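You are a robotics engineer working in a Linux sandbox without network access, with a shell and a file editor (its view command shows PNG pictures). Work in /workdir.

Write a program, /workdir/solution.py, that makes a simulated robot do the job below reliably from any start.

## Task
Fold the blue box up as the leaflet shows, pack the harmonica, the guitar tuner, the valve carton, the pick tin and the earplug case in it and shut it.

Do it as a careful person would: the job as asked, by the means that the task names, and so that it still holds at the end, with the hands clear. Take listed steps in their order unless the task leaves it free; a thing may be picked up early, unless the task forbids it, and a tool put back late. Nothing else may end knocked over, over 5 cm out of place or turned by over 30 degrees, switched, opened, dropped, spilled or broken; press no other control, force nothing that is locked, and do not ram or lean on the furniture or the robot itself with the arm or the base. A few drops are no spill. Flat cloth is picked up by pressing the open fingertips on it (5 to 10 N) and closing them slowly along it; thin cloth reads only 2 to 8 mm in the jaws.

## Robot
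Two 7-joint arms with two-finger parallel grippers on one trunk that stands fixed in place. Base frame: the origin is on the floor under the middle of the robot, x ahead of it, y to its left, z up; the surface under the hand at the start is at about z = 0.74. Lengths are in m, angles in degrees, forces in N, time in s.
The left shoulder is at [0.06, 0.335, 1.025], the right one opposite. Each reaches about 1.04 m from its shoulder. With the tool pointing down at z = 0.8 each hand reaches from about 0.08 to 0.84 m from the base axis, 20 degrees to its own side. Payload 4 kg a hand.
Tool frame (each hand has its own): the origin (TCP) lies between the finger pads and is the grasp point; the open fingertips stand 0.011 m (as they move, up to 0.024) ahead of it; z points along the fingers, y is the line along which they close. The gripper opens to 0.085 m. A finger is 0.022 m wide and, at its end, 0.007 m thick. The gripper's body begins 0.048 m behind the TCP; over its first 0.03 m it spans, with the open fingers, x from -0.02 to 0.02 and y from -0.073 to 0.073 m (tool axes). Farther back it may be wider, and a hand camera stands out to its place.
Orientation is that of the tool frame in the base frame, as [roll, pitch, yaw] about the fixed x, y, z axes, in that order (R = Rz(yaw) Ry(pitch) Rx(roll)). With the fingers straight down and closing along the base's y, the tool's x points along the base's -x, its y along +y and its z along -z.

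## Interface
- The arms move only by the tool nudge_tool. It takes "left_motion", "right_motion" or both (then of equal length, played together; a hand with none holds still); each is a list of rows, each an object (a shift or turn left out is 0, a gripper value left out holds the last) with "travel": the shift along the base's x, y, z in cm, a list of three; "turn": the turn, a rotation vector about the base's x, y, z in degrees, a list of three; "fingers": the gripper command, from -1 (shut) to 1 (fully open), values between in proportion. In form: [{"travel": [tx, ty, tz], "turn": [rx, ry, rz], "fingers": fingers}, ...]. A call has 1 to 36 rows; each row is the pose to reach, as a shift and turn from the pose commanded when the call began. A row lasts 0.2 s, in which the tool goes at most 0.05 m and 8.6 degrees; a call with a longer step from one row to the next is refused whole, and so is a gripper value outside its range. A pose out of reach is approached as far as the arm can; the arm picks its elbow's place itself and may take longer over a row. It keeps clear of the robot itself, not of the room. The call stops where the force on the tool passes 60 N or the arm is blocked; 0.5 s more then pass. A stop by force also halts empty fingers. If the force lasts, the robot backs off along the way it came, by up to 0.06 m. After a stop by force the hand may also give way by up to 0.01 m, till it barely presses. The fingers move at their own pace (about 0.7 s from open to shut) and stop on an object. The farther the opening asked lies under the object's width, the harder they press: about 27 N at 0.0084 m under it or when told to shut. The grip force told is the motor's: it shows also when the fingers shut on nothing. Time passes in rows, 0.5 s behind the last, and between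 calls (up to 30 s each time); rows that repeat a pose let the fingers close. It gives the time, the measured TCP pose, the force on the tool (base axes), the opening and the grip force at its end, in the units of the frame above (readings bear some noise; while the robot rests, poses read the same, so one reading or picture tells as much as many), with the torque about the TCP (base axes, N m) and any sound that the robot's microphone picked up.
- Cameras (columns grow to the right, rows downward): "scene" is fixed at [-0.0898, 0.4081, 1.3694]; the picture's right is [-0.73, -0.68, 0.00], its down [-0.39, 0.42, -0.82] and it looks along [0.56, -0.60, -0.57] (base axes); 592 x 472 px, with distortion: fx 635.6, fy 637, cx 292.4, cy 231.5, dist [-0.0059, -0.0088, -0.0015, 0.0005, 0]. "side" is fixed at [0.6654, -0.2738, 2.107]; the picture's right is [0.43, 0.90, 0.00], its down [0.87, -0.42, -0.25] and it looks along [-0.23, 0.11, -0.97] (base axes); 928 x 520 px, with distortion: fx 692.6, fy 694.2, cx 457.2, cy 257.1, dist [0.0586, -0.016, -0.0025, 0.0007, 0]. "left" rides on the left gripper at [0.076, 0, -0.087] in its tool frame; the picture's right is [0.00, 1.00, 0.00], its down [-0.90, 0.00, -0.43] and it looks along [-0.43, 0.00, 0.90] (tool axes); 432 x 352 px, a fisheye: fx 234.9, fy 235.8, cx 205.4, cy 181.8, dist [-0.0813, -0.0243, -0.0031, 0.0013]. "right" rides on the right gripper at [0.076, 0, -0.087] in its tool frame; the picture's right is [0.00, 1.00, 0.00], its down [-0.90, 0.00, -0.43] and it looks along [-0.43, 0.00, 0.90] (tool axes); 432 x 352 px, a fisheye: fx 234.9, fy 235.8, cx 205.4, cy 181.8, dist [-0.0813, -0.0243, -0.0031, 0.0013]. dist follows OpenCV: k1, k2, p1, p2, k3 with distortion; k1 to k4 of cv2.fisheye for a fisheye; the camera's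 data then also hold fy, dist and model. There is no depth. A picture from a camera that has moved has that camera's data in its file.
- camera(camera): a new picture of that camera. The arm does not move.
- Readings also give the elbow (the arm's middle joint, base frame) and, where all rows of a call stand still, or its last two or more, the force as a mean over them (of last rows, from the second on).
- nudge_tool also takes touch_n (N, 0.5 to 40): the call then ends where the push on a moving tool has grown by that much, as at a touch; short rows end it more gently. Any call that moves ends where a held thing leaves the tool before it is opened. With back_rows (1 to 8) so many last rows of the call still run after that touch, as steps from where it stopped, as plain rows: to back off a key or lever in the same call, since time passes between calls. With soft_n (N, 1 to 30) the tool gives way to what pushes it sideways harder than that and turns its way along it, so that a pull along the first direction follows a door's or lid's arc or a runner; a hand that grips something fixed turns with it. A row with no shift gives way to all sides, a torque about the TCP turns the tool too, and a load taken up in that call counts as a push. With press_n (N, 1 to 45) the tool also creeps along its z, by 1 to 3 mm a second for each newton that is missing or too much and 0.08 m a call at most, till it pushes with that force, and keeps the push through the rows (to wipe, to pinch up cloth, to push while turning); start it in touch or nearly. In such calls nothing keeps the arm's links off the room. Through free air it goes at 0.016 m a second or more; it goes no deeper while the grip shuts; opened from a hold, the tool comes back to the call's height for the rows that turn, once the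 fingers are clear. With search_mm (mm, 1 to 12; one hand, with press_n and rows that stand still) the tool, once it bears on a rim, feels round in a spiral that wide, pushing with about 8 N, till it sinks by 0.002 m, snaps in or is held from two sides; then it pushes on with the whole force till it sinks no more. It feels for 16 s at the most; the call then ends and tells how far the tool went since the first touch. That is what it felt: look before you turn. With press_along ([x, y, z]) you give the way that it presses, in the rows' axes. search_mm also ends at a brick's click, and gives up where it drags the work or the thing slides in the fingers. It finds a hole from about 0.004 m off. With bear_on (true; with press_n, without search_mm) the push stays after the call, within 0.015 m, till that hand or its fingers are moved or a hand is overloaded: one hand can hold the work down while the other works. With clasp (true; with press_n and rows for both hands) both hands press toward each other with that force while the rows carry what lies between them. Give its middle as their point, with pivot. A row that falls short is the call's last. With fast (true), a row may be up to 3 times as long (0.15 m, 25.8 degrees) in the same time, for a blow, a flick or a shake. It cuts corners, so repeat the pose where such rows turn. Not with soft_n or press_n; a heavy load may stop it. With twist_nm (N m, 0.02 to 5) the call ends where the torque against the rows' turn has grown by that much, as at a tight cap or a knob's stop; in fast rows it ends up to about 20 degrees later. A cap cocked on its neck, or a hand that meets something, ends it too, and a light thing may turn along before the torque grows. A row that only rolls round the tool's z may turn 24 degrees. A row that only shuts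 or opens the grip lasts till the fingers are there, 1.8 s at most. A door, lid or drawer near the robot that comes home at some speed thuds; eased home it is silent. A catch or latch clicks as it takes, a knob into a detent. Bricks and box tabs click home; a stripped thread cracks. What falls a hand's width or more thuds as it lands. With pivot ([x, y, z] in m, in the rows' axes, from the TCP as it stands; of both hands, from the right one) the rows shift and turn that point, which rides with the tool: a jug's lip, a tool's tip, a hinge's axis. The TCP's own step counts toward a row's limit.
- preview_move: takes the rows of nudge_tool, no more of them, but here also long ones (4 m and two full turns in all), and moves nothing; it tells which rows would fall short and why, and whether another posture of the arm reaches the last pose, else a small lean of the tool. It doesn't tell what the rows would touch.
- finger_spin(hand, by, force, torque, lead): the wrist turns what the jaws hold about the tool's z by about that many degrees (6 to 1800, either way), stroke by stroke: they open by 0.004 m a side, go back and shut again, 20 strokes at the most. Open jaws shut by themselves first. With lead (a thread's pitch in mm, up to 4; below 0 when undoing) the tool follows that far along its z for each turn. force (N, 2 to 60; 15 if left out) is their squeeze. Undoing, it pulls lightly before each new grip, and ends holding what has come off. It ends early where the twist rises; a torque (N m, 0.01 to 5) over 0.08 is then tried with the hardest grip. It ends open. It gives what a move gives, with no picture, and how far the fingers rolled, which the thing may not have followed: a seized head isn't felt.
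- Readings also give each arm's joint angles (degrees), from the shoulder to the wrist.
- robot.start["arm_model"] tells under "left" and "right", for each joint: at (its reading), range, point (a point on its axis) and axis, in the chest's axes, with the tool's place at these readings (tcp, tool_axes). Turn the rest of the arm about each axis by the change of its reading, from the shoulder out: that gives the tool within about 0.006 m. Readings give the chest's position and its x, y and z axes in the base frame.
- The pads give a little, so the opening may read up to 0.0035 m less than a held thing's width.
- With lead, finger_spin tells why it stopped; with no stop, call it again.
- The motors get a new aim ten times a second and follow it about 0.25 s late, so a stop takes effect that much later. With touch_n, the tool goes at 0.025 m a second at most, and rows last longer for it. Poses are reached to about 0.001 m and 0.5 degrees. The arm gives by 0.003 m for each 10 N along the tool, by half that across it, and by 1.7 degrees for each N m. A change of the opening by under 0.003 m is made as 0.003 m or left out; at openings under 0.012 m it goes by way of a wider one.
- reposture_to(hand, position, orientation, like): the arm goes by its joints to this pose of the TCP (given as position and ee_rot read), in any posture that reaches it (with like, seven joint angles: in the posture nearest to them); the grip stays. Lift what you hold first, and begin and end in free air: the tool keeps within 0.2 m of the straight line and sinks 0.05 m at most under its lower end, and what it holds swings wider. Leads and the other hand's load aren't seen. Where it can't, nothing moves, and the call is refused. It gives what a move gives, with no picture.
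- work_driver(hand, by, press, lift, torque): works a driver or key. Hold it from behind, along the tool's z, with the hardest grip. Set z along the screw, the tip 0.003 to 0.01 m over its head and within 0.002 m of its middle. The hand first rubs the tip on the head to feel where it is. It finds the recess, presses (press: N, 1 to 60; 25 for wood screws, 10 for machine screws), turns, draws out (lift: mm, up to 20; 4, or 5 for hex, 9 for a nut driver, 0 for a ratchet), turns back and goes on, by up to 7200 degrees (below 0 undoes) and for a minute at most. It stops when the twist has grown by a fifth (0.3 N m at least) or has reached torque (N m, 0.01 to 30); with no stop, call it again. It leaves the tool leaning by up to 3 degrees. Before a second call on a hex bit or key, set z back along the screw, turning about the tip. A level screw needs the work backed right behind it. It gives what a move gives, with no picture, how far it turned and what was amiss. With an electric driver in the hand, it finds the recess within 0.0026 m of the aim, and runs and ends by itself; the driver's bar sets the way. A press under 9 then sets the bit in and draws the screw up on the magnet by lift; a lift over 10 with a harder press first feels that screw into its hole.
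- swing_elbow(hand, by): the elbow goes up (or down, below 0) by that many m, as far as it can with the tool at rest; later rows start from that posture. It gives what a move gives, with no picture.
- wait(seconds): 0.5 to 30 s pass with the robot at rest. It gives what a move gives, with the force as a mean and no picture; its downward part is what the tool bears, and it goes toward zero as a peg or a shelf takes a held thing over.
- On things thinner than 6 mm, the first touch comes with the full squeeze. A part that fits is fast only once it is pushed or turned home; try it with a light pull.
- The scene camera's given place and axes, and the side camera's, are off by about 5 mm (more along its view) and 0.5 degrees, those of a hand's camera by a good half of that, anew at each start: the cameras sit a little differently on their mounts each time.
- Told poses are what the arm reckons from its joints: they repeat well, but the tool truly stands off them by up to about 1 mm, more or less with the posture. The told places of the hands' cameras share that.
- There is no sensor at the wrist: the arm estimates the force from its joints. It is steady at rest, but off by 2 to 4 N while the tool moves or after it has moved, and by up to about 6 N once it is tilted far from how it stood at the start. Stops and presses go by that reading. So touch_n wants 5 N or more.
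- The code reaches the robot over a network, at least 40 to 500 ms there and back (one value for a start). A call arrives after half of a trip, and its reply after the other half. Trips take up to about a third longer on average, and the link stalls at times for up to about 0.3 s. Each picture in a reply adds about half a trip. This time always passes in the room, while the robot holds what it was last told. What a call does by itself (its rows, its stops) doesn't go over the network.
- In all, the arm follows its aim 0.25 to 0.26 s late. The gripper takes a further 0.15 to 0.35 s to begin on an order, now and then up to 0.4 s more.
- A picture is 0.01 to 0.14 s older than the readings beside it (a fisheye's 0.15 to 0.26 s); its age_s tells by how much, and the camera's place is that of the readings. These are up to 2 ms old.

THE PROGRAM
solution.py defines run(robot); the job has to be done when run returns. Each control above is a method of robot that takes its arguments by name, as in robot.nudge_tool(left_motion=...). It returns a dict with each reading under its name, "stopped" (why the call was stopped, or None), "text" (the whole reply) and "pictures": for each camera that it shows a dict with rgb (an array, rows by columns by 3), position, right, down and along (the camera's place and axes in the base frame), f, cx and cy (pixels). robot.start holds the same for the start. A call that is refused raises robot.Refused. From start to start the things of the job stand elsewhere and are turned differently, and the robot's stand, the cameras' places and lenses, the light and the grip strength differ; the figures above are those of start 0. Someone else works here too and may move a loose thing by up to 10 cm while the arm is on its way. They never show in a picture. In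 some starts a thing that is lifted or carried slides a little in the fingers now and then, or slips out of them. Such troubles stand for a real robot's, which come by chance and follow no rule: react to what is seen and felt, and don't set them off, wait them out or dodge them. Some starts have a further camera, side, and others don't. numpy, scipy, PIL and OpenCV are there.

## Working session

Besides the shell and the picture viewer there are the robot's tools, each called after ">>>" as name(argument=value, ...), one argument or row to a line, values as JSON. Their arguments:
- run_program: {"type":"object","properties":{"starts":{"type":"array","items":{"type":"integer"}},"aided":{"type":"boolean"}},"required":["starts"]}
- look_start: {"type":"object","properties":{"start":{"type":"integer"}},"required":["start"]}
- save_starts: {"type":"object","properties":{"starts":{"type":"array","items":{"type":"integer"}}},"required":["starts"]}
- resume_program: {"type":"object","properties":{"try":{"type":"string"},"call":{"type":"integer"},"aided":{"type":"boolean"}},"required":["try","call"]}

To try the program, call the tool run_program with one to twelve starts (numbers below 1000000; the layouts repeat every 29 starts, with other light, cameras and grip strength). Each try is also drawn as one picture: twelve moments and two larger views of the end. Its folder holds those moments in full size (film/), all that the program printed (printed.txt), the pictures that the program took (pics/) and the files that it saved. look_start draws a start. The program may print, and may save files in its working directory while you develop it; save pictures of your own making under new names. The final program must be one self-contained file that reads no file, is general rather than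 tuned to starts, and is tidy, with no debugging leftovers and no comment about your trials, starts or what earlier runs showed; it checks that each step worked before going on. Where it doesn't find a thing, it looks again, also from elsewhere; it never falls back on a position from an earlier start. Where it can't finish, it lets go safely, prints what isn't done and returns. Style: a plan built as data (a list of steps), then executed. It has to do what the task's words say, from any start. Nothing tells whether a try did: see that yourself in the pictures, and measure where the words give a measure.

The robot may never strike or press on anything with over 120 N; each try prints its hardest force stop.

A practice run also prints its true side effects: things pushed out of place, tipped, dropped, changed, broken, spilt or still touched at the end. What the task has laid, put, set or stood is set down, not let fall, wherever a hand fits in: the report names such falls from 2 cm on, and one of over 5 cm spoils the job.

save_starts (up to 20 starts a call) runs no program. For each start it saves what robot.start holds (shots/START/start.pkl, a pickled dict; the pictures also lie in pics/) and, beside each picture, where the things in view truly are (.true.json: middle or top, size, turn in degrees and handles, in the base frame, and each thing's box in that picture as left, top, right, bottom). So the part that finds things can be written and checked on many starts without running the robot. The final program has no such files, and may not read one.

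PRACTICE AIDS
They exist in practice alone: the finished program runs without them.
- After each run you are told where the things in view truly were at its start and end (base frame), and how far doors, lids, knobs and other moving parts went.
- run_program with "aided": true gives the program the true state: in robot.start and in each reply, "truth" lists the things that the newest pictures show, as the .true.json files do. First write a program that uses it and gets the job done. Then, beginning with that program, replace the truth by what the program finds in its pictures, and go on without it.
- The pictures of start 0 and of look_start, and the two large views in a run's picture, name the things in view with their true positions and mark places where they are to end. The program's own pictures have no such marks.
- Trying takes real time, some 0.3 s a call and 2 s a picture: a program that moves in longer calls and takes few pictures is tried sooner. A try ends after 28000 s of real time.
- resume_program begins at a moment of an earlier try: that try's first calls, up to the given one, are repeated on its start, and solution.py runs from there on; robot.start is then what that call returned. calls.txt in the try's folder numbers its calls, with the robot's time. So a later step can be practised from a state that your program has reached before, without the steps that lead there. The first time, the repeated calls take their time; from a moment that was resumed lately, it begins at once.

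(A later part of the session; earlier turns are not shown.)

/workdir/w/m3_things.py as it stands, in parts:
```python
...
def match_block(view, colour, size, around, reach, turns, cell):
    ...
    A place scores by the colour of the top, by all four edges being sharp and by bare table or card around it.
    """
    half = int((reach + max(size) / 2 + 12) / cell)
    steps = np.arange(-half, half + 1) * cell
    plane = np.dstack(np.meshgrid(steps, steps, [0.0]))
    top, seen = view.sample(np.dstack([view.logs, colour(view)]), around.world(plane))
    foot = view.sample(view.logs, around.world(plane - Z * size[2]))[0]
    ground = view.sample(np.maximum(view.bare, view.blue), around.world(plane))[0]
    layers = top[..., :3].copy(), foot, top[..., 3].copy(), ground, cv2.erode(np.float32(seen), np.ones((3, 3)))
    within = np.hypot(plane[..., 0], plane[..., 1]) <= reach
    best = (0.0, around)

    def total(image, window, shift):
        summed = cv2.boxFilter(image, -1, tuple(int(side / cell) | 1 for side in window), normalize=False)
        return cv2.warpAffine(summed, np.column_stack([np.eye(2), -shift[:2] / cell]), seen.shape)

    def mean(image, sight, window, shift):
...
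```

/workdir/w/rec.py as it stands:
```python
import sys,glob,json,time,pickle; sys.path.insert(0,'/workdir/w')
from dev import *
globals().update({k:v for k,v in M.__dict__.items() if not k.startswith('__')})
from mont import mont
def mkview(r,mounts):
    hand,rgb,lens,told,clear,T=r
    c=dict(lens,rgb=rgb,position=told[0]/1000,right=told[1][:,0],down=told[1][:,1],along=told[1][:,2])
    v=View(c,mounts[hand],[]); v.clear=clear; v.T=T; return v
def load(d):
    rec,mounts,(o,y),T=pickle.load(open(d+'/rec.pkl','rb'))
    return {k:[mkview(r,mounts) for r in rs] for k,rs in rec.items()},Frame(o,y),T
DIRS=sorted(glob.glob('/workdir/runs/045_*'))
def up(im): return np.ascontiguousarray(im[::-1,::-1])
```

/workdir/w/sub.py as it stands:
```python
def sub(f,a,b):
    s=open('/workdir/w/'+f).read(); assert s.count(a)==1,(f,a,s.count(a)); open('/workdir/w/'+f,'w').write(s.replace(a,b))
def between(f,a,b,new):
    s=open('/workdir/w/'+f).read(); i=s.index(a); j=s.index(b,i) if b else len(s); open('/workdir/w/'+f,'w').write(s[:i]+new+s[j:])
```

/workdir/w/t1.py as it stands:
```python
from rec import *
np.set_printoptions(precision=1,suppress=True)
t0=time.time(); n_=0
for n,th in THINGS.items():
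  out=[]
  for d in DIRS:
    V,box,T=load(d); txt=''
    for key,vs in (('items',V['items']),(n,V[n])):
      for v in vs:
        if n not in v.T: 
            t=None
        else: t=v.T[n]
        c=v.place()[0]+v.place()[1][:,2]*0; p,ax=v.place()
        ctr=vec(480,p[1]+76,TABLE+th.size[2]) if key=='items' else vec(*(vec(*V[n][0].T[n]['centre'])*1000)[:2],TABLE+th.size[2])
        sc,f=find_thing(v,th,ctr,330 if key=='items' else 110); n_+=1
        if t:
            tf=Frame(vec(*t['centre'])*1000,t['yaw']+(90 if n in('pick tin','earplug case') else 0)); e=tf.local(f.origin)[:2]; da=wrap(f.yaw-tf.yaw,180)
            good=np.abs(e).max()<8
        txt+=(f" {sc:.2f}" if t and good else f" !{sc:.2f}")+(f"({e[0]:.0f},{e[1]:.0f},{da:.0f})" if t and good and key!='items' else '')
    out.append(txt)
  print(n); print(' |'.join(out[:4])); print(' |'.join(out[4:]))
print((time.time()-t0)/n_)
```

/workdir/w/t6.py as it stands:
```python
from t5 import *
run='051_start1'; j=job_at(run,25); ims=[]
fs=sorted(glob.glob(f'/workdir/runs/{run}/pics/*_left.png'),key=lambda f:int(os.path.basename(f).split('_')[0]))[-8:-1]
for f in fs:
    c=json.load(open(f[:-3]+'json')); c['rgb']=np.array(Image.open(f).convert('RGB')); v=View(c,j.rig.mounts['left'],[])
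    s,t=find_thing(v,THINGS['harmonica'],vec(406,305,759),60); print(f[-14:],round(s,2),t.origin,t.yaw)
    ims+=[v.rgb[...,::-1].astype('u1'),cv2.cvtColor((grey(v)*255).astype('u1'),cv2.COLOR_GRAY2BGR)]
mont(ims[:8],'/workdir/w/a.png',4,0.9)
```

```bash
cd /workdir; cat runs/051_start1/log.txt | cut -c1-220 | grep -v '^[0-9]* *$' | head -190
```

```text
resumed after 14
-- 15 roll the inner wall in and lock it
218  R[ 0.3 29.1 14. ] F[ 2 -2  0] box[-0.4  1.2]0 ELB-0.47 fw=43 iw=90 lbe=88 lfe=87 ls=88 rbe=88 rfe=87 rs=86
219  L[  -0.2 -120.9   78.7] F[2 1 0] w85.3 box[-0.4  1.2]0 ELB-0.47 fw=43 iw=90 lbe=88 lfe=87 rbe=88 rfe=87 rs=86 wt=8
220  R[-0.3 29.9  2.8] F[ 1  0 33] box[-0.4  1.2]0 ELB-0.47 fw=43 iw=90 lbe=88 lfe=87 rbe=88 rfe=87 rs=86 wt=8
221  L[ -0.1 -95.7  53.8] F[2 0 0] w85.3 box[-0.4  1.2]0 ELB-0.47 fw=43 iw=90 lbe=88 lfe=87 rbe=88 rfe=87 rs=86 wt=8
222  L[ -0.4 -54.2  69.8] F[ 1 -2 -2] w85.3 box[-0.4  1.2]0 ELB-0.47 fw=86 iw=90 lbe=88 lfe=89 rbe=88 rfe=89 rs=86 wt=8
223  L[ -0.4 -65.1  51.7] F[ 2 -2 -1] w44.3 box[-0.4  1.2]0 ELB-0.47 fw=87 iw=90 lbe=88 lfe=89 rbe=88 rfe=89 rs=86 wt=8
224  L[  0.2 -63.6  47.3] F[ 1 -2 -1] w38.9 box[-0.4  1.2]0 ELB-0.47 fw=90 iw=93 lbe=88 lfe=90 rbe=88 rfe=90 rs=86 wt=8
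225  L[ -0.3 -65.7  41.4] F[-1 -2  2] w42.0 box[-0.4  1.2]0 ELB-0.47 fw=84 iw=109 lbe=88 lfe=89 rbe=88 rfe=89 rs=86 wt=9
226  L[ -0.8 -69.3  34.6] F[ 0 -3  6] w26.0 box[-0.4  1.2]0 ELB-0.47 fw=90 iw=128 lbe=88 lfe=90 rbe=88 rfe=90 rs=86 wt=11
227  L[ -1.  -72.1  31.9] F[ 0 -1 10] w21.6 box[-0.4  1.2]0 ELB-0.47 fw=90 iw=130 lbe=88 lfe=90 rbe=88 rfe=90 rs=87 wt=20
228  L[ -0.8 -74.7  29.8] F[0 3 8] w14.7 box[-0.4  1.2]0 ELB-0.47 fw=90 iw=127 lbe=88 lfe=90 rbe=88 rfe=90 rs=87 wt=37
229  box[-0.4  1.2]0 fw=90 iw=121 lbe=88 lfe=90 rbe=88 rfe=90 rs=88 wt=58
230  R[ 68.4 -83.3  73.1] F[4 4 0] box[-2.5 -0.7]0/tilt1 fw=90 iw=120 lbe=87 lfe=90 ls=88 rbe=88 rfe=90 rs=88 wt=59
231  R[ 69.  -85.2  65.1] F[ 5 -2  0] box[-3.5  0.3]0 fw=90 iw=120 lbe=87 lfe=90 ls=88 rbe=88 rfe=90 rs=88 wt=59
232  L[ -3.5 -78.2  26.9] F[-1 -1  7] w9.2 R[ 69.  -85.4  64.4] F[ 5 -2  6] box[-3.5  0.3]0 fw=90 iw=120 lbe=87 lfe=90 ls=88 rbe=88 rfe=90 rs=88 wt=59
233  L[ -3.5 -78.1  26.8] F[-1 -2 10] w9.2 R[ 69.1 -87.5  63.4] F[ 5 -2  6] box[-3.5  0.3]0 fw=90 iw=120 lbe=87 lfe=90 ls=88 rbe=88 rfe=90 rs=88 wt=59
234  L[ -3.6 -78.   26.7] F[-1 -2 13] w9.2 R[ 69.5 -88.2  62.5] F[ 7 -4 15] box[-3.5  0.3]0 fw=90 iw=120 lbe=87 lfe=90 ls=88 rbe=88 rfe=90 rs=88 wt=60
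235  L[ -3.5 -75.3  26.2] F[-6 -2 17] w9.2 R[ 68.6 -88.   59.7] F[13 -1 18] box[-4.3  3.4]0 fw=90 iw=120 lbe=87 lfe=90 ls=88 rbe=88 rfe=90 rs=88 wt=60
236  L[ -3.8 -75.2  25.9] F[-1 -3 19] w9.2 R[ 69.1 -89.   58.4] F[ 8 -5 18] box[-4.3  3.4]0 fw=90 iw=120 lbe=87 lfe=90 ls=88 rbe=88 rfe=90 rs=88 wt=60
237  L[ -3.9 -75.2  25.6] F[-1 -2 20] w9.2 R[ 69.3 -89.8  56.8] F[ 7 -8 21] box[-4.3  3.4]0 fw=90 iw=120 lbe=87 lfe=90 ls=88 rbe=88 rfe=90 rs=88 wt=60
238  L[ -3.9 -75.1  25.5] F[-1 -3 24] w9.2 R[ 69.2 -90.4  55.2] F[ 9 -9 26] box[-4.3  3.4]0 fw=90 iw=120 lbe=87 lfe=90 ls=88 rbe=88 rfe=90 rs=88 wt=60
239  R[ 69.  -90.8  54.4] F[11 -8 30] box[-4.3  3.4]0 fw=90 iw=120 lbe=87 lfe=90 ls=88 rbe=88 rfe=90 rs=88 wt=60
240  R[ 68.9 -90.9  54.2] F[ 10 -10  35] box[-4.3  3.4]0 fw=90 iw=120 lbe=87 lfe=90 ls=88 rbe=88 rfe=90 rs=88 wt=60
241  box[-4.3  3.4]1 fw=90 iw=120 lbe=87 lfe=90 ls=88 rbe=88 rfe=90 rs=88 wt=60
242  R[ 40.1  39.8 120.7] F[ 1 -2 -2] box[-4.2  6.4]0/tilt1 bw=-1 fw=90 iw=119 lfe=90 ls=88 rbe=88 rfe=90 rs=88 wt=61
243  L[ -5.  -73.1  22.1] F[0 1 0] w85.3 box[-4.5 -0.6]-1 fw=54 iw=86 lfe=87 ls=88 rbe=87 rfe=87 rs=87 wt=31
244  L[   9.3 -209.9  200.2] F[0 0 0] box[-4.5 -0.6]-1 fw=52 iw=86 lbe=87 ls=88 rbe=87 rfe=87 rs=87 wt=31
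245  R[  9.6  70.  221.1] F[ 1 -3 -1] box[-4.5 -0.6]-1 fw=52 iw=86 lbe=87 lfe=86 rbe=87 rfe=87 rs=87 wt=31
246  box[-4.5 -0.6]-1 fw=52 iw=86 lbe=87 lfe=86 rbe=87 rfe=87 rs=87 wt=31
248  box[-4.5 -0.6]-1 fw=52 iw=86 lbe=87 lfe=86 rbe=87 rfe=87 rs=87 wt=31
## box(457,-151,182) err(0.3,-0.7,-0.0) out 0.08 0.09 ns87/87 fs88/88 fbe87/87 nbe88/87 ffe85/86 nfe86/87 iw98/86 fw55/52
roll the inner wall in and lock it: the front wall stands at 55 degrees
250  R[ 0.1 29.2 13.6] F[ 1 -1 -1] box[-0.7  0.5]-0 ELB-0.46 fw=52 iw=86 lbe=87 lfe=86 ls=88 rbe=87 rfe=87 rs=87
251  L[  -0.4 -117.4   84.9] F[2 1 0] w85.3 box[-0.7  0.5]-0 ELB-0.46 fw=52 iw=86 lbe=87 lfe=86 rbe=87 rfe=87 rs=87 wt=31
252  R[ 0.3 30.5  2.5] F[ 1  0 32] box[-0.7  0.5]-0 ELB-0.47 fw=52 iw=86 lbe=87 lfe=86 rbe=87 rfe=87 rs=87 wt=31
253  L[  0.3 -92.5  60.4] F[2 0 0] w85.3 box[-0.7  0.5]-0 ELB-0.47 fw=52 iw=86 lbe=87 lfe=86 rbe=87 rfe=87 rs=87 wt=31
254  L[ -0.2 -54.1  69.7] F[ 3 -1  1] w85.3 box[-0.7  0.5]-0 ELB-0.47 fw=86 iw=84 lbe=87 lfe=89 rbe=87 rfe=89 rs=87 wt=31
255  L[  0.3 -65.1  51.6] F[ 2 -2  0] w45.1 box[-0.7  0.5]-0 ELB-0.47 fw=86 iw=84 lbe=87 lfe=89 rbe=87 rfe=89 rs=87 wt=31
256  L[  0.1 -64.3  47.3] F[ 2 -1 -1] w41.6 box[-0.7  0.5]-0 ELB-0.47 fw=87 iw=84 lbe=87 lfe=89 rbe=87 rfe=89 rs=87 wt=31
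257  L[ -0.9 -65.3  42.2] F[ 0 -1  2] w36.3 box[-0.7  0.5]-0 ELB-0.47 fw=89 iw=86 lbe=87 lfe=90 rbe=87 rfe=90 rs=87 wt=32
258  L[ -0.4 -69.1  33. ] F[1 0 2] w27.9 box[-0.7  0.5]-0 ELB-0.47 fw=90 iw=104 lbe=87 lfe=90 rbe=87 rfe=90 rs=87 wt=37
259  L[ -1.  -74.4  27.6] F[ 1 -2  6] w18.1 box[-0.7  0.5]-0 ELB-0.47 fw=90 iw=120 lbe=87 lfe=90 rbe=87 rfe=90 rs=87 wt=43
260  L[ -0.8 -77.8  23.5] F[-3  3  1] w9.2 box[-0.7  0.5]-0 ELB-0.47 fw=90 iw=122 lbe=87 lfe=90 rbe=87 rfe=90 rs=88 wt=58
261  box[-0.7  0.5]-0 fw=90 iw=120 lbe=87 lfe=90 rbe=87 rfe=90 rs=88 wt=59
262  R[ 67.1 -82.6  73.2] F[ 3  6 -2] box[-1.8 -2.5]-0/tilt1 fw=90 iw=120 lbe=87 lfe=90 ls=88 rbe=87 rfe=90 rs=88 wt=59
263  R[ 69.2 -84.8  65.2] F[6 0 0] box[-2.8 -1.5]-0 fw=90 iw=120 lbe=87 lfe=90 ls=88 rbe=87 rfe=90 rs=88 wt=59
264  L[ -3.3 -80.   23.4] F[-3 -2  5] w9.2 R[ 69.2 -85.   63.2] F[6 1 3] box[-2.8 -1.5]-0 fw=90 iw=120 lbe=87 lfe=90 ls=88 rbe=87 rfe=90 rs=88 wt=59
265  L[ -3.3 -80.   23.3] F[-1 -3 10] w9.2 R[ 69.5 -84.8  62.7] F[4 1 6] box[-2.8 -1.5]-0 fw=90 iw=120 lbe=87 lfe=90 ls=88 rbe=87 rfe=90 rs=88 wt=60
266  L[ -3.4 -80.1  23.2] F[-1 -4  9] w9.2 R[ 70.  -84.8  62.3] F[ 9  3 19] box[-2.8 -1.5]-0 fw=90 iw=120 lbe=87 lfe=90 ls=88 rbe=87 rfe=90 rs=88 wt=60
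267  L[ -3.5 -80.2  22.9] F[-3 -5 12] w9.2 R[ 69.9 -84.6  62. ] F[12  5 25] box[-2.8 -1.5]-0 fw=90 iw=119 lbe=87 lfe=90 ls=88 rbe=87 rfe=90 rs=88 wt=60
268  L[ -3.6 -80.2  22.6] F[-3 -4 15] w9.2 R[ 69.5 -84.4  61.4] F[13  7 34] box[-2.8 -1.5]-0/tilt1 fw=90 iw=119 lbe=87 lfe=90 ls=88 rbe=87 rfe=90 rs=88 wt=61
269  L[ -3.6 -80.2  22. ] F[ 1 -6 18] w9.2 R[ 69.4 -84.1  60.9] F[ 9  6 36] box[-2.8 -1.5]-0/tilt1 fw=90 iw=117 lbe=87 lfe=90 ls=88 rbe=87 rfe=90 rs=88 wt=63
270  L[ -3.9 -80.4  20.1] F[ 2 -6 17] w9.7 R[ 69.6 -83.6  59.2] F[10  7 38] box[-2.8 -1.5]-0/tilt1 fw=90 iw=101 lbe=87 lfe=90 ls=89 rbe=87 rfe=90 rs=89 wt=80
271  L[ -4.  -80.3  19.6] F[-1 -7 18] w9.7 R[ 69.5 -83.3  58.7] F[13 10 45] box[-2.8 -1.5]-0/tilt1 fw=90 iw=98 lbe=87 lfe=90 ls=89 rbe=87 rfe=90 rs=89 wt=83 heard: click, click
272  box[-2.8 -1.5]-0/tilt1 fw=90 iw=89 lbe=87 lfe=90 ls=89 rbe=87 rfe=90 rs=89 wt=92
273  R[ 39.8  38.8 121.2] F[ 3 -4 -1] box[-4.7  0.6]-0 fw=90 iw=89 lfe=90 ls=89 rbe=87 rfe=90 rs=89 wt=92
274  L[ -6.5 -78.6  18.5] F[0 2 0] w85.3 box[-5.7  1.7]-0 fw=90 iw=89 lfe=90 ls=89 rbe=87 rfe=90 rs=89 wt=90
275  L[   9.4 -209.8  200.1] F[2 1 1] box[-5.7  1.7]-0 fw=90 iw=89 lbe=87 ls=89 rbe=87 rfe=90 rs=89 wt=90
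276  R[ 10.   69.5 220.4] F[ 1 -1  0] box[-5.7  1.7]-0 fw=90 iw=89 lbe=87 ls=89 rbe=87 rfe=90 rs=89 wt=90
277  box[-5.7  1.7]-0 fw=90 iw=89 lbe=87 ls=89 rbe=87 rfe=90 rs=89 wt=90
279  box[-5.7  1.7]-0 fw=90 iw=89 lbe=87 ls=89 rbe=87 rfe=90 rs=89 wt=90
## box(462,-152,182) err(0.5,-0.8,-0.1) out 0.12 0.05 ns90/89 fs89/89 fbe87/87 nbe88/87 ffe85/90 nfe86/90 iw90/89 fw89/90 wt90/90
== 15: call 280 t=664 wall=110 fw=90 iw=89 lbe=87 ls=89 rbe=87 rfe=90 rs=89 wt=90
-- 16 make room for the far wing
281  R[97.8 -0.4 23.8] F[ 0 -3  0] w43.7 box[-0.9  0.4]0 fw=90 iw=89 lbe=87 lfe=90 rbe=87 rfe=90 rs=89 wt=90
282  R[97.6 -0.3 21.7] F[ 0 -5  1] w2.7 box[1.1 0.3]0 fw=90 iw=89 lbe=87 lfe=90 rbe=87 rfe=90 rs=90 wt=90
283  R[160.   -6.9  24.2] F[ 0 -2  0] w2.7 box[64.  -2.7]-2/tilt1 fw=90 iw=89 lbe=87 lfe=90 rbe=87 rfe=90 rs=90 wt=90
284  R[96.9 -0.2 24.4] F[ 0 -2  0] w23.9 box[-0.  1.]0 fw=90 iw=89 lbe=87 lfe=90 rbe=87 rfe=90 rs=90 wt=90
285  L[   9.2 -210.6  200. ] F[2 1 0] box[-0.  1.]0 fw=90 iw=89 lbe=87 lfe=90 rbe=87 rfe=90 rs=90 wt=90
286  R[ 10.3  69.7 220.7] F[ 0 -3 -2] box[-0.  1.]0 fw=90 iw=89 lbe=87 ls=89 rbe=87 rfe=90 rs=90 wt=90
287  box[-0.  1.]0 fw=90 iw=89 lbe=87 ls=89 rbe=87 rfe=90 rs=90 wt=90
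289  box[-0.  1.]0 fw=90 iw=89 lbe=87 ls=89 rbe=87 rfe=90 rs=90 wt=90
## box(398,-150,180) err(0.8,-0.6,-0.2) out 0.13 0.05 ns90/90 fs89/89 fbe87/87 nbe88/87 ffe85/90 nfe86/90 iw90/89 fw89/90 wt90/90
== 16: call 290 t=684 wall=126 fw=90 iw=89 lbe=87 ls=89 rbe=87 rfe=90 rs=90 wt=90
-- 17 fold up the far wing
291  R[-154.   226.4    8.3] F[ 1 -3 -2] box[-1.   0.6]0 fw=90 iw=89 lbe=87 ls=89 wt=90
292  L[ 24.2 195.3  13.2] F[0 1 1] box[-1.   0.6]0 lbe=87 ls=89 rbe=87 rs=90
293  L[ 24.4 195.2   2.5] F[ 1 -1 25] box[-1.   0.6]0 lbe=87 ls=89 rbe=87 rs=90
294  R[-154.1  225.1    4.4] F[ 0 -3  1] box[-1.   0.6]0 lbe=87 ls=89 rbe=87 rs=90
295  R[-146.6  226.1   -0.3] F[-15  -1   7] box[0.  0.6]0 lbe=87 ls=89 rbe=87 rs=90
296  R[-129.2  225.6   20.9] F[ 0 -3  1] box[2.  1.7]-1 lbe=87 llw=5 ls=89 rbe=87 rs=90
297  R[-145.8  224.7   21.1] F[ 1 -2  1] box[2.  1.7]-1 lbe=87 llw=5 ls=89 rbe=87 rs=90
298  R[-153.4  225.7    3.5] F[ 2 -2  1] box[2.  1.7]-1 lbe=87 llw=5 ls=89 rbe=87 rs=89
299  R[-144.5  225.1   -0.5] F[-9 -5  6] box[2.  1.7]-1 lbe=87 llw=5 ls=89 rbe=87 rs=89
300  R[-144.4  225.1   -0.5] F[-16  -3   6] box[2.  1.7]-1 lbe=87 llw=4 ls=89 rbe=87 rs=89
301  R[-133.4  226.3   23.7] F[-9  1  1] box[3.  1.7]-1 lbe=87 llw=38 ls=89 rbe=87 rs=89
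302  R[-150.4  225.7   24.4] F[ 0 -3 -2] box[3.  1.7]-1 lbe=87 llw=14 ls=89 rbe=87 rs=89
303  R[-154.1  225.2    4.1] F[ 1 -2 -2] box[3.  1.7]-1 lbe=87 llw=14 ls=89 rbe=87 rs=89
304  R[-142.4  225.5   -0.2] F[-5 -2  7] box[3.  1.7]-1 lbe=87 llw=14 ls=89 rbe=87 rs=89
305  R[-141.   225.4   -0.5] F[-6 -2  9] box[3.  1.7]-1 lbe=87 llw=14 ls=89 rbe=87 rs=89
306  R[-122.9  225.1   30.5] F[-4 -2  0] box[3.  1.7]-1 lbe=87 llw=57 ls=89 rbe=87 rs=89
307  R[-71.5 225.2  12.1] F[-2 -4  5] box[3.  1.7]-1 lbe=87 llw=159 ls=89 rbe=87 rs=89
308  box[3.  1.7]-1 lbe=87 llw=161 ls=89 rbe=87 rs=89
309  R[-122.6  225.3   55.4] F[ 1 -3  1] box[3.  1.7]-1 lbe=87 llw=97 ls=89 rbe=87 rs=89
310  L[   9.4 -210.6  199.7] F[ 2  1 -1] box[2.  1.7]-1 fw=90 iw=90 lbe=87 llw=97 ls=89 wt=90
311  R[ 10.9  69.7 220.4] F[ 1 -4  0] box[2.  1.7]-1 fw=90 iw=90 lbe=87 ls=89 rbe=87 rfe=90 rs=89 wt=90
312  box[2.  1.7]-1 fw=90 iw=90 lbe=87 ls=89 rbe=87 rfe=90 rs=89 wt=90
314  box[2.  1.7]-1 fw=90 iw=90 lbe=87 ls=89 rbe=87 rfe=90 rs=89 wt=90
## box(395,-152,179) err(0.8,-0.4,0.0) out 0.13 0.06 ns90/89 fs89/89 fbe87/87 nbe88/87 ffe85/90 nfe86/90 iw90/90 fw89/90 wt90/90 fwg96/97
== 17: call 315 t=751 wall=185 fw=90 iw=90 lbe=87 ls=89 rbe=87 rfe=90 rs=89 wt=90
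-- 18 make room for the lid
316  R[97.5 -0.2 23.8] F[ 1 -2  0] w44.3 box[-1.2  0.2]-0 fw=90 iw=90 lbe=87 lfe=90 rbe=87 rfe=90 rs=89 wt=90
317  R[97.1 -0.5 22.5] F[ 1 -2  0] w2.7 box[0.8 0.2]-0 fw=90 iw=90 lbe=87 lfe=90 rbe=87 rfe=90 rs=89 wt=90
318  R[34.   3.5 24.3] F[ 1 -3  0] w2.7 box[-62.2  -1.8]4/tilt1 fw=90 iw=90 lbe=87 lfe=90 rbe=87 rfe=90 rs=89 wt=90
319  R[97.1 -0.6 24.4] F[ 0 -5  0] w23.9 box[0. 0.]0 fw=90 iw=90 lbe=87 lfe=90 rbe=87 rfe=90 rs=89 wt=90
320  L[   9.2 -210.9  199.6] F[0 1 0] box[0. 0.]0 fw=90 iw=90 lbe=87 lfe=90 rbe=87 rfe=90 rs=89 wt=90
321  R[ 11.   69.7 220.8] F[-1 -2  1] box[0. 0.]0 fw=90 iw=90 lbe=87 ls=89 rbe=87 rfe=90 rs=89 wt=90
322  box[0. 0.]0 fw=90 iw=90 lbe=87 ls=89 rbe=87 rfe=90 rs=89 wt=90
324  box[0. 0.]0 fw=90 iw=90 lbe=87 ls=89 rbe=87 rfe=90 rs=89 wt=90
## box(457,-150,183) err(0.8,-0.5,-0.0) out 0.13 0.05 ns91/89 fs89/89 fbe87/87 nbe88/87 ffe85/90 nfe86/90 iw90/90 fw89/90 wt90/90 fwg96/97
== 18: call 325 t=771 wall=200 fw=90 iw=90 lbe=87 ls=89 rbe=87 rfe=90 rs=89 wt=90
-- 19 fold up the near wing
326  R[156.1 225.5   9.1] F[ 1 -1  0] box[-0.8  0.3]0 ELB-0.45 fw=90 iw=90 rbe=87 rs=89 wt=90
327  L[-26.  194.4  13.4] F[1 1 0] box[-0.8  0.3]0 ELB-0.45 lbe=87 llw=97 ls=89 rbe=87 rs=89
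328  L[-25.3 195.    2.2] F[ 3  1 24] box[-0.8  0.3]0 ELB-0.45 lbe=87 llw=97 ls=89 rbe=87 rs=89
329  R[155.4 225.2   4.2] F[ 1 -2  1] box[-0.8  0.3]0 ELB-0.45 lbe=87 llw=97 ls=89 rbe=87 rs=89
330  R[144.9 226.1   0.2] F[13  0  2] box[-1.8  0.3]0 ELB-0.45 lbe=87 llw=97 ls=89 rbe=87 rs=89
331  R[143.5 226.5   0.3] F[13 -1  2] box[-2.8  0.4]0 ELB-0.45 lbe=87 llw=97 ls=89 rbe=87 rs=89
332  R[140.9 226.9   0.1] F[14 -1  2] box[-3.8  0.4]1 ELB-0.45 lbe=87 llw=97 ls=89 rbe=87 rs=89
333  R[122.9 228.1  26.8] F[ 1 -2 -2] box[-3.8  0.4]1 lbe=87 llw=97 ls=89 rbe=87 rlw=3 rs=89
334  R[141.5 227.7  27. ] F[ 2 -2  0] box[-3.8  0.4]1 lbe=87 llw=97 ls=89 rbe=87 rlw=3 rs=89
335  R[155.7 225.4   4.4] F[ 1 -3 -1] box[-3.8  0.4]1 ELB-0.45 lbe=87 llw=97 ls=89 rbe=87 rlw=3 rs=89
336  R[140.3 226.6   0.1] F[ 7 -1  4] box[-3.8  0.4]1 ELB-0.45 lbe=87 llw=96 ls=89 rbe=87 rlw=2 rs=89
337  R[140.  226.9   0. ] F[17 -2  3] box[-3.8  0.4]1 ELB-0.45 lbe=87 llw=96 ls=89 rbe=87 rlw=2 rs=89
338  R[130.1 227.   26.3] F[11  0  2] box[-3.8  0.4]1 lbe=87 llw=96 ls=89 rbe=87 rlw=38 rs=89
339  R[148.6 226.3  27.4] F[-1 -3 -2] box[-3.8  0.4]1 lbe=87 llw=96 ls=89 rbe=87 rlw=14 rs=89
340  R[154.8 225.6   4.7] F[ 0 -1  0] box[-3.8  0.4]1 ELB-0.45 lbe=87 llw=96 ls=89 rbe=87 rlw=14 rs=89
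341  R[142.  226.3   0.2] F[ 3 -2  4] box[-3.8  0.4]1 ELB-0.45 lbe=87 llw=96 ls=89 rbe=87 rlw=14 rs=89
342  R[138.2 226.6   0.2] F[ 3 -2  4] box[-3.8  0.4]1 ELB-0.45 lbe=87 llw=96 ls=89 rbe=87 rlw=14 rs=89
343  R[137.7 226.5   0.2] F[ 8 -2  1] box[-3.8  0.4]1 ELB-0.45 lbe=87 llw=96 ls=89 rbe=87 rlw=14 rs=89
344  R[122.2 226.1  31.6] F[ 4 -2 -1] box[-3.8  0.4]1 lbe=87 llw=96 ls=89 rbe=87 rlw=53 rs=89
345  R[ 70.5 225.6  11.7] F[-1 -3  4] box[-3.8  0.4]1 lbe=87 llw=96 ls=89 rbe=87 rlw=157 rs=89
346  box[-3.8  0.4]1 lbe=87 llw=96 ls=89 rbe=87 rlw=158 rs=89
347  R[123.6 225.9  56.4] F[ 2 -1  0] box[-3.8  0.4]1 lbe=87 llw=96 ls=89 rbe=87 rlw=95 rs=89
348  L[   9.4 -210.   200.3] F[ 1  1 -1] box[-3.9 -0.6]1 fw=90 llw=96 rbe=87 rlw=95 rs=89 wt=89
349  R[ 10.3  69.4 220.5] F[ 1 -2 -1] box[-3.9 -0.6]1 fw=90 iw=90 lbe=87 lfe=90 rbe=87 rfe=90 rs=89 wt=89
350  box[-3.9 -0.6]1 fw=90 iw=90 lbe=87 lfe=90 rbe=87 rfe=90 rs=89 wt=89
352  box[-3.9 -0.6]1 fw=90 iw=90 lbe=87 lfe=90 rbe=87 rfe=90 rs=89 wt=89
## box(460,-149,184) err(1.1,-0.0,-0.3) out 0.13 0.07 ns91/89 fs89/89 fbe87/87 nbe88/87 ffe85/90 nfe86/90 iw90/90 fw89/90 wt90/89 fwg95/96 nw102/95
== 19: call 353 t=840 wall=260 fw=90 iw=90 lbe=87 lfe=90 rbe=87 rfe=90 rs=89 wt=89
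-- 20 fold up the flap
354  R[ -0.7 350.6   9.8] F[-1 -3  0] box[-1.2 -0.2]0 ELB-0.46 fw=90 iw=90 llw=96 rfe=90 rlw=95 wt=89
355  L[ -1.  205.1  13.7] F[1 1 1] box[-1.2 -0.2]0 ELB-0.46 lbe=87 llw=96 ls=89 rbe=87 rlw=95 rs=89
356  L[ -0.2 204.8   2.5] F[ 1 -1 23] box[-1.2 -0.2]0 ELB-0.46 lbe=87 llw=96 ls=89 rbe=87 rlw=95 rs=89
357  R[  0.5 349.8   3.4] F[ 1 -1  2] box[-1.2 -0.2]0 ELB-0.46 lbe=87 llw=96 ls=89 rbe=87 rlw=95 rs=89
358  R[  0.8 342.3  -0.2] F[ 0 13  5] box[-1.3 -1.2]0 lbe=87 llw=96 ls=89 rbe=87 rlw=95 rs=89
359  R[  0.9 333.2  25.8] F[ 3 11  4] box[-1.3 -1.2]0 lbe=87 llw=96 ls=89 lf=36 rbe=87 rlw=95 rs=89
360  R[  1.  349.5  26.3] F[ 0 -3  0] box[-1.3 -1.2]0 ELB-0.45 lbe=87 llw=96 ls=89 lf=12 rbe=87 rlw=95 rs=89
361  R[ -0.1 349.8   4. ] F[ 0 -3  0] box[-1.3 -1.2]0 ELB-0.46 lbe=87 llw=96 ls=89 lf=12 rbe=87 rlw=95 rs=89
362  R[  0.9 340.4  -0.5] F[1 3 5] box[-1.3 -1.2]0 ELB-0.45 lbe=87 llw=96 ls=89 lf=12 rbe=87 rlw=95 rs=89
363  R[  1.  340.4  -0.5] F[1 5 5] box[-1.3 -1.2]0 ELB-0.45 lbe=87 llw=96 ls=89 lf=12 rbe=87 rlw=95 rs=89
364  R[  0.9 318.9  30.5] F[3 3 0] box[-1.3 -1.2]0 lbe=87 llw=96 ls=89 lf=62 rbe=87 rlw=95 rs=89
365  R[  0.5 294.6  34.9] F[0 1 2] box[-1.3 -1.2]0 lbe=87 llw=96 ls=89 lf=96 rbe=87 rlw=95 rs=89
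366  box[-1.3 -1.2]0 lbe=87 llw=96 ls=89 lf=96 rbe=87 rlw=95 rs=89
367  R[  0.1 318.   56.1] F[-1  0  0] box[-1.3 -1.2]0 lbe=87 llw=96 ls=89 lf=51 rbe=87 rlw=95 rs=89
368  L[   9.7 -210.5  200.1] F[0 1 0] box[-1.3 -1.2]0 fw=90 iw=90 llw=96 lf=51 rfe=90 rlw=95 wt=89
369  R[ 10.   69.6 220.1] F[ 2 -2  1] box[-1.3 -1.2]0 fw=90 iw=90 lbe=87 lfe=90 rbe=87 rfe=90 rs=89 wt=89
370  box[-1.3 -1.2]0 fw=90 iw=90 lbe=87 lfe=90 rbe=87 rfe=90 rs=89 wt=89
372  box[-1.3 -1.2]0 fw=90 iw=90 lbe=87 lfe=90 rbe=87 rfe=90 rs=89 wt=89
## box(460,-148,184) err(1.1,0.9,-0.2) out 0.11 0.06 ns91/89 fs89/89 fbe88/87 nbe89/87 ffe85/90 nfe86/90 iw90/90 fw88/90 wt90/89 fwg95/96 nw99/95 flap52/51
== 20: call 373 t=880 wall=292 fw=90 iw=90 lbe=87 lfe=90 rbe=87 rfe=90 rs=89 wt=89
-- 21 fold up the back wall
374  R[  0.1 305.7 100. ] F[ 0 -3  1] w62.4 box[-1.  -0.4]0 ELB-0.46 fw=90 iw=90 llw=96 lf=51 rfe=90 rlw=95 wt=89
375  L[-20.9  35.1  13. ] F[3 1 1] box[-1.  -0.4]0 ELB-0.46 fw=90 iw=90 lbe=87 lfe=90 ls=89 lf=51 rbe=87 wt=89
376  L[-20.3  35.1   4.8] F[ 3 -1 21] box[-1.  -0.4]0 ELB-0.46 fw=90 iw=90 lbe=87 lfe=90 ls=89 lf=51 rbe=87 wt=89
377  box[-1.  -0.4]0 fw=90 iw=90 lbe=87 lfe=90 ls=89 lf=51 rbe=87 wt=89 right hand out of reach, approached as far as the arm can: row 1
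378  R[  0.2 305.3  21.1] F[ 1 -3  1] w62.4 box[-1.  -0.4]0 ELB-0.45 fw=90 iw=90 lbe=87 ls=89 lf=51 rbe=87 wt=89
379  R[  0.  286.8  22. ] F[-4 -2  3] w3.2 box[-1.  -0.4]0 fw=90 iw=90 lbe=87 ls=89 lf=90 rbe=87 wt=89
380  R[  0.3 221.4 166.9] F[-2 -6 -5] w2.7 box[-1.  -0.4]0 bw=37 fw=90 iw=90 lbe=87 ls=89 lid=11 lf=55 rbe=87 wt=89
381  R[  0.5 123.8 217.9] F[-1 -4 -5] w3.2 box[-1.  -0.4]0 bw=69 fw=90 iw=90 lbe=88 lfe=90 ls=89 lf=45 rbe=88 wt=89
382  R[  0.4  75.6 222.9] F[ 1 -3 -6] w3.2 box[-1.  -0.4]0 bw=83 fw=90 iw=90 lbe=89 lfe=90 ls=89 lf=41 rbe=89 wt=89
383  box[-1.  -0.4]0 bw=83 fw=90 iw=90 lbe=89 lfe=90 ls=89 lf=41 rbe=89 wt=89
384  R[ -0.7 225.6 168.6] F[-3 -4 -3] w3.2 box[-1.  -0.4]0 bw=44 fw=90 iw=90 lbe=88 lfe=90 ls=89 lf=46 rbe=88 wt=89
385  R[ -0.  227.2 169.3] F[-1 -2  0] w30.0 box[-1.  -0.4]0 bw=40 fw=90 iw=90 lbe=88 lfe=90 ls=89 lf=46 rbe=88 wt=89
386  R[ -0.3 225.8 218.1] F[-2  0 -1] w30.0 box[-1.  -0.4]0 bw=38 fw=90 iw=90 lbe=88 lfe=90 ls=89 lf=46 rbe=88 wt=89
387  L[   9.3 -210.5  199.5] F[1 1 0] box[-1.  -0.4]0 fw=90 iw=90 lfe=90 llw=96 lf=46 rfe=90 rlw=95 wt=89
388  R[  9.6  68.8 220.3] F[ 0 -3  0] box[-1.  -0.4]0 bw=38 fw=90 lbe=88 llw=96 lf=46 rbe=88 rlw=95 wt=89
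389  box[-1.  -0.4]0 bw=38 fw=90 lbe=88 llw=96 lf=46 rbe=88 rlw=95 wt=89
391  box[-1.  -0.4]0 bw=38 fw=90 lbe=88 llw=96 lf=46 rbe=88 rlw=95 wt=89
## box(461,-151,184) err(0.3,2.9,0.0) out 0.08 0.08 ns90/89 fs89/89 fbe89/88 nbe91/88 ffe85/90 nfe86/90 iw90/90 fw85/90 wt90/89 fwg96/96 nw97/95 flap48/46 bw40/38 lid-1/0
== 21: call 392 t=929 wall=339 bw=38 fw=90 lbe=88 llw=96 lf=46 rbe=88 rlw=95 wt=89
-- 22 pack the guitar tuner
393  R[  9.6 269.9 240.6] F[ 2 -4  0] box[-0.3 -2.9]-0 fw=90 iw=90 lfe=90 llw=96 lf=46 rfe=90 rlw=95 wt=89
394  L[ -35.2 -219.4  285.5] F[0 2 0] box[-0.3 -2.9]-0 bw=38 fw=90 lbe=88 llw=96 lf=46 rbe=88 rlw=95 wt=89
395  box[-0.3 -2.9]-0 bw=38 fw=90 lbe=88 llw=96 lf=46 rbe=88 rlw=95 wt=89
397  L[ -22.6 -266.9  136. ] F[-1  2  1] w85.3 box[-0.3 -2.9]-0 fw=90 iw=90 lfe=90 llw=96 lf=46 rfe=90 rlw=95 wt=89
398  box[-0.3 -2.9]-0 fw=90 iw=90 lfe=90 llw=96 lf=46 rfe=90 rlw=95 wt=89
400  L[ -43.3 -289.    62.1] F[0 2 1] w85.3 box[-0.3 -2.9]-0 fw=90 iw=90 lfe=90 llw=96 lf=46 rfe=90 rlw=95 wt=89
```

```bash
cd /workdir/w; grep -E '^(==|--|##|!!)' ../runs/051_start1/log.txt | tail -22 | cut -c1-200; python3 t6.py; cat mont.py
```

```text
## box(461,-151,184) err(0.3,2.9,0.0) out 0.08 0.08 ns90/89 fs89/89 fbe89/88 nbe91/88 ffe85/90 nfe86/90 iw90/90 fw85/90 wt90/89 fwg96/96 nw97/95 flap48/46 bw40/38 lid-1/0
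== 21: call 392 t=929 wall=339 bw=38 fw=90 lbe=88 llw=96 lf=46 rbe=88 rlw=95 wt=89
-- 22 pack the guitar tuner
## box(461,-151,184) err(0.7,3.4,0.1) out 0.09 0.07 ns91/89 fs89/89 fbe90/88 nbe92/88 ffe85/90 nfe86/90 iw90/90 fw85/90 wt90/89 fwg96/96 nw95/95 flap48/46 bw40/38 lid-1/0
== 22: call 419 t=981 wall=378 bw=38 fw=90 lbe=88 llw=96 lf=46 rbe=88 rlw=95 wt=89
-- 23 pack the valve carton
## box(461,-151,184) err(0.6,3.2,0.2) out 0.08 0.07 ns91/89 fs89/89 fbe90/88 nbe92/88 ffe85/90 nfe86/90 iw90/90 fw85/90 wt90/89 fwg96/96 nw95/95 flap47/46 bw40/38 lid-2/0
== 23: call 446 t=1027 wall=416 bw=38 fw=90 lbe=88 llw=96 lf=46 rbe=88 rlw=95 wt=89
-- 24 pack the pick tin
## box(461,-151,184) err(0.5,3.4,0.1) out 0.09 0.07 ns91/89 fs90/89 fbe91/88 nbe92/88 ffe85/90 nfe86/90 iw90/90 fw84/90 wt90/89 fwg96/96 nw94/95 flap48/46 bw40/38 lid-2/0
== 24: call 473 t=1072 wall=451 bw=38 fw=90 lbe=88 llw=96 lf=46 rbe=88 rlw=95 wt=89
-- 25 pack the earplug case
## box(461,-151,184) err(0.4,3.3,0.1) out 0.09 0.07 ns91/89 fs90/89 fbe91/88 nbe92/88 ffe85/90 nfe86/90 iw90/90 fw85/90 wt90/89 fwg96/96 nw94/95 flap48/46 bw40/38 lid-2/0
== 25: call 500 t=1119 wall=490 bw=38 fw=90 lbe=88 llw=96 lf=46 rbe=88 rlw=95 wt=89
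-- 26 pack the harmonica
!! Failed: it is not in sight
## box(461,-152,184) err(0.5,3.6,0.1) out 0.08 0.07 ns91/89 fs90/89 fbe91/88 nbe93/88 ffe85/90 nfe86/90 iw90/90 fw84/90 wt90/89 fwg96/96 nw94/95 flap48/46 bw40/38 lid-2/0
!! Failed: it is not in sight
## box(461,-152,184) err(0.6,3.6,0.2) out 0.08 0.07 ns91/89 fs90/89 fbe91/88 nbe93/88 ffe85/90 nfe86/90 iw90/90 fw84/90 wt90/89 fwg96/96 nw94/95 flap48/46 bw40/38 lid-2/0
!! Failed: it is not in sight
## box(461,-152,184) err(0.6,3.5,0.1) out 0.08 0.07 ns91/89 fs89/89 fbe91/88 nbe93/88 ffe85/90 nfe86/90 iw90/90 fw84/90 wt90/89 fwg96/96 nw94/95 flap48/46 bw40/38 lid-2/0
== 26: call 587 t=1269 wall=617 bw=38 fw=90 lbe=88 llw=96 lf=46 rbe=88 rlw=95 wt=89
s/617_left.png 0.21 [438.5 307.1 759. ] 98.0
s/620_left.png 0.0 [417.6 362.8 759. ] 138.0
s/623_left.png 0.16 [407.6 303.2 759. ] 6.0
s/626_left.png 0.23 [411.3 305.6 759. ] 6.0
s/629_left.png 0.26 [406.1 303.7 759. ] 6.0
s/632_left.png 0.08 [357.9 270.4 759. ] 24.0
s/636_left.png 0.01 [379.4 253.7 759. ] 100.0
import sys, cv2, numpy as np
def mont(files, out, cols, scale=1.0, labels=None):
    ims=[cv2.imread(f) if isinstance(f,str) else f for f in files]
    ims=[cv2.resize(i,None,fx=scale,fy=scale,interpolation=cv2.INTER_AREA if scale<1 else cv2.INTER_CUBIC) for i in ims]
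    h=max(i.shape[0] for i in ims); w=max(i.shape[1] for i in ims)
    rows=(len(ims)+cols-1)//cols
    M=np.zeros((rows*h,cols*w,3),np.uint8)
    for k,i in enumerate(ims):
        i=i.copy()
        lab=labels[k] if labels else (files[k].split('/')[-1] if isinstance(files[k],str) else str(k))
        cv2.putText(i,lab,(3,14),cv2.FONT_HERSHEY_SIMPLEX,0.45,(0,255,255),1)
        M[(k//cols)*h:(k//cols)*h+i.shape[0],(k%cols)*w:(k%cols)*w+i.shape[1]]=i
    cv2.imwrite(out,M)
if __name__=='__main__':
    mont(sys.argv[4:],sys.argv[1],int(sys.argv[2]),float(sys.argv[3]))
```

View /workdir/w/a.png

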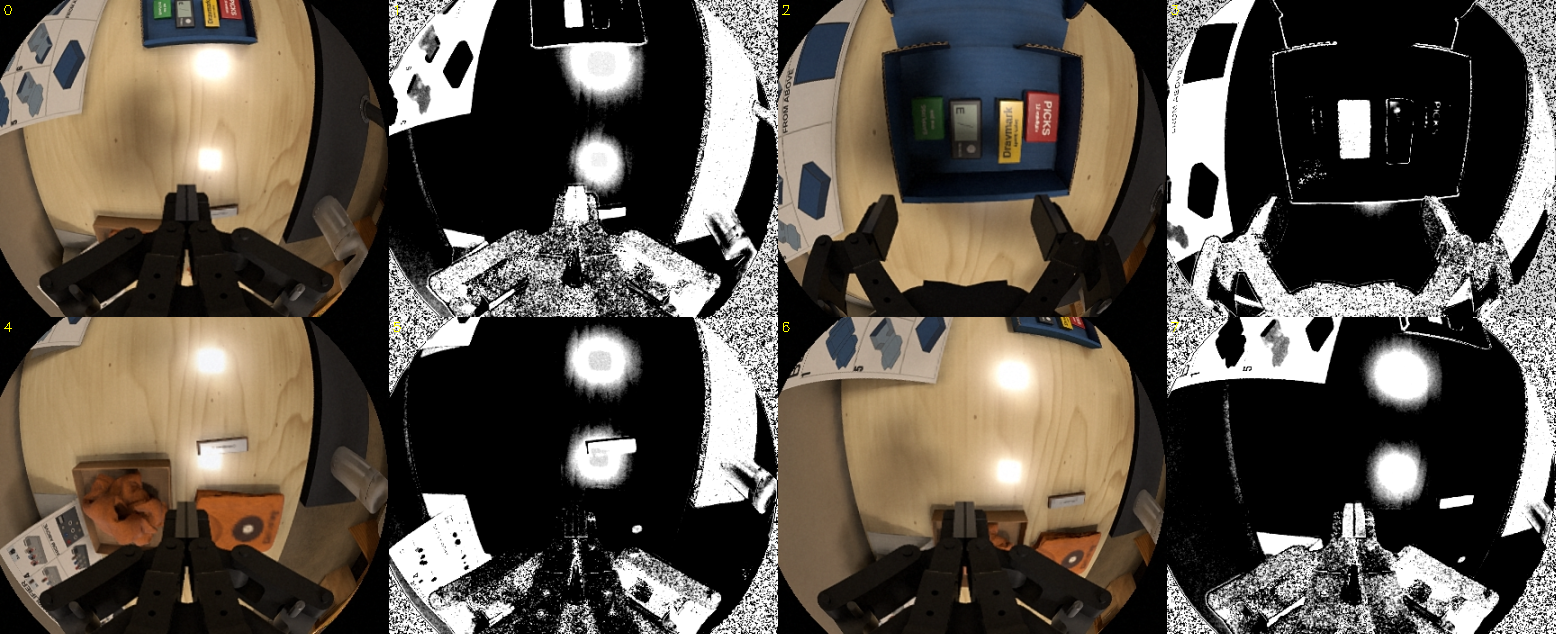

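```bash
cd /workdir/w; python3 t1.py; python3 - <<'E'
from sub import *
sub('m3_things.py',"    layers = top[..., :3].copy(), foot, top[..., 3].copy(), ground,","    layers = top * np.float32((1, 1, 1, 0.6)), foot, top[..., 3].copy(), ground,")
E
python3 t1.py; python3 t6.py
```

```text
guitar tuner
 0.82 0.84 0.88(1,0,0) 0.92(1,0,0) | 0.14 0.94 0.93(-0,1,1) 0.85(0,1,0) | 0.79 0.86 0.89(1,1,0) 0.91(0,1,0) | 0.86 0.87 0.85(-0,-1,0) 0.88(1,0,0)
 0.81 0.76 0.86(1,-1,-1) 0.87(1,-0,0) | 0.74 0.78 0.90(0,0,1) 0.89(1,-1,-1) | !0.07 0.89 0.85(-1,-1,0) 0.89(-2,-1,0) | 0.85 !0.09 0.84(0,0,-1) 0.88(-1,0,-1)
valve carton
 !0.27 0.43 0.56(1,-1,-1) 0.88(1,-0,0) | 0.22 !0.06 0.74(0,-1,0) 0.91(-1,-1,0) | 0.37 !0.17 0.46(-0,-1,-1) 0.83(-0,-1,-1) | 0.65 0.62 0.36(-1,1,0) 0.28(-1,-0,0)
 0.66 0.76 0.27(-1,-1,1) 0.82(-1,-1,0) | 0.88 !0.25 0.61(0,0,-1) 0.71(1,0,0) | 0.46 0.16 0.59(1,-1,-1) 0.82(-0,-1,0) | 0.68 0.61 0.19(-0,-1,0) 0.35(1,-1,1)
pick tin
 0.83 0.81 0.79(0,-1,0) 0.78(-1,-0,0) | 0.91 0.91 0.72(0,-1,0) 0.79(-0,-1,0) | 0.86 !0.09 0.64(-1,0,0) 0.73(-1,1,0) | 0.77 0.85 0.85(0,0,-1) 0.65(1,0,-1)
 0.71 0.47 0.72(0,0,1) 0.79(0,1,0) | 0.89 0.90 0.80(-1,-1,0) 0.81(-1,-1,0) | !0.08 0.78 0.74(-1,-1,0) 0.92(-1,0,0) | 0.75 0.74 0.88(0,0,0) 0.79(1,1,0)
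earplug case
 !0.06 0.89 0.87(1,0,1) !0.18 | 0.38 0.84 0.81(-1,-0,1) 0.65(-0,1,3) | !0.10 0.80 0.80(1,0,0) 0.88(0,0,0) | !0.05 0.76 0.88(-1,0,0) 0.70(-1,0,0)
 !0.05 0.64 0.86(0,0,0) 0.80(1,-0,0) | 0.87 !0.08 0.89(1,-1,0) 0.68(0,0,-2) | 0.22 0.60 0.72(1,1,0) 0.64(-0,-0,0) | 0.79 !0.13 0.76(0,0,-2) 0.67(-2,-0,1)
harmonica
 0.47 !0.26 0.26(1,-0,0) 0.18(2,-1,0) | 0.23 0.44 0.62(1,-1,1) 0.34(2,-1,0) | 0.37 0.49 0.31(-1,-1,-1) 0.18(-3,-1,-1) | 0.34 0.35 0.36(-2,-0,1) !0.18
 0.56 0.28 0.46(1,-1,0) 0.29(3,-0,0) | 0.24 0.34 0.37(-1,-0,0) 0.12(-3,0,0) | 0.09 0.15 0.25(-1,1,2) 0.14(-3,-0,-2) | 0.25 !0.14 0.27(-1,-1,-1) 0.29(-2,-1,1)
1.0059319093823433
guitar tuner
 0.85 0.84 0.88(1,0,0) 0.92(1,0,0) | 0.14 0.94 0.93(-0,1,1) 0.90(-0,1,0) | 0.80 0.86 0.89(1,1,0) 0.92(0,1,0) | 0.86 0.87 0.92(-1,-1,0) 0.88(1,0,0)
 0.82 0.76 0.86(1,-1,-1) 0.87(1,-0,0) | 0.78 0.78 0.90(0,0,1) 0.89(1,-1,-1) | !0.07 0.89 0.85(-1,-1,0) 0.89(-2,-1,0) | 0.85 !0.09 0.84(0,0,-1) 0.93(-1,0,-1)
valve carton
 0.33 0.68 0.69(1,-1,1) 0.90(1,-0,0) | 0.49 0.14 0.80(-1,1,0) 0.92(-1,0,1) | 0.75 !0.17 0.56(0,-1,0) 0.90(-0,-1,-1) | 0.78 0.73 0.54(1,1,0) 0.34(-2,-0,0)
 0.77 0.87 0.44(-0,-1,0) 0.86(-1,-1,0) | 0.92 !0.25 0.74(0,0,1) 0.76(1,0,0) | 0.72 0.59 0.64(2,-1,0) 0.83(0,0,0) | 0.83 0.77 0.29(0,0,1) 0.42(1,-1,1)
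pick tin
 0.86 0.85 0.81(-1,-1,0) 0.80(-1,-0,0) | 0.93 0.91 0.77(0,-1,0) 0.81(-0,-1,0) | 0.87 !0.09 0.65(-1,0,0) 0.76(-1,1,0) | 0.84 0.90 0.87(0,-1,0) 0.73(1,-0,0)
 0.76 0.52 0.73(1,0,0) 0.81(0,0,1) | 0.91 0.93 0.82(0,-1,0) 0.85(-1,-1,-1) | !0.08 0.82 0.80(-1,-1,0) 0.92(-1,0,0) | 0.74 0.77 0.89(0,1,0) 0.83(1,1,0)
earplug case
 !0.06 0.95 0.88(1,-0,0) 0.18(4,8,-84) | 0.45 0.94 0.85(-1,-0,1) 0.68(1,1,3) | !0.10 0.90 0.86(2,0,0) 0.89(0,0,0) | !0.05 0.93 0.89(0,0,-1) 0.77(-1,0,1)
 !0.05 0.75 0.86(-1,0,-1) 0.82(1,-0,0) | 0.88 !0.08 0.92(1,-1,1) 0.72(0,0,-2) | 0.30 0.83 0.77(1,1,0) 0.78(-0,-0,0) | 0.90 !0.13 0.82(1,-0,0) 0.73(-1,-0,-3)
harmonica
 0.63 !0.30 0.48(1,-0,0) 0.48(2,-1,-1) | 0.62 0.75 0.72(1,-1,1) 0.78(2,-1,1) | 0.70 0.71 0.45(-1,-1,-1) 0.39(-3,-1,-1) | 0.73 0.63 0.52(-2,-0,1) 0.49(-3,-0,-2)
 0.62 !0.34 0.49(1,-0,0) 0.60(3,-0,0) | !0.25 0.42 0.41(-1,-0,0) 0.34(-3,1,0) | 0.49 0.37 0.44(-1,1,-2) 0.44(-3,0,-1) | 0.29 !0.14 0.63(-1,-0,2) 0.43(-2,-1,1)
1.0068864330649376
s/617_left.png 0.21 [438.5 307.1 759. ] 98.0
s/620_left.png 0.01 [398.2 332.  759. ] 102.0
s/623_left.png 0.22 [407.6 303.  759. ] 6.0
s/626_left.png 0.59 [410.4 306.9 759. ] 6.0
s/629_left.png 0.74 [406.1 304.3 759. ] 5.0
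s/632_left.png 0.08 [357.9 270.4 759. ] 24.0
s/636_left.png 0.01 [420.7 261.  759. ] 90.0
```

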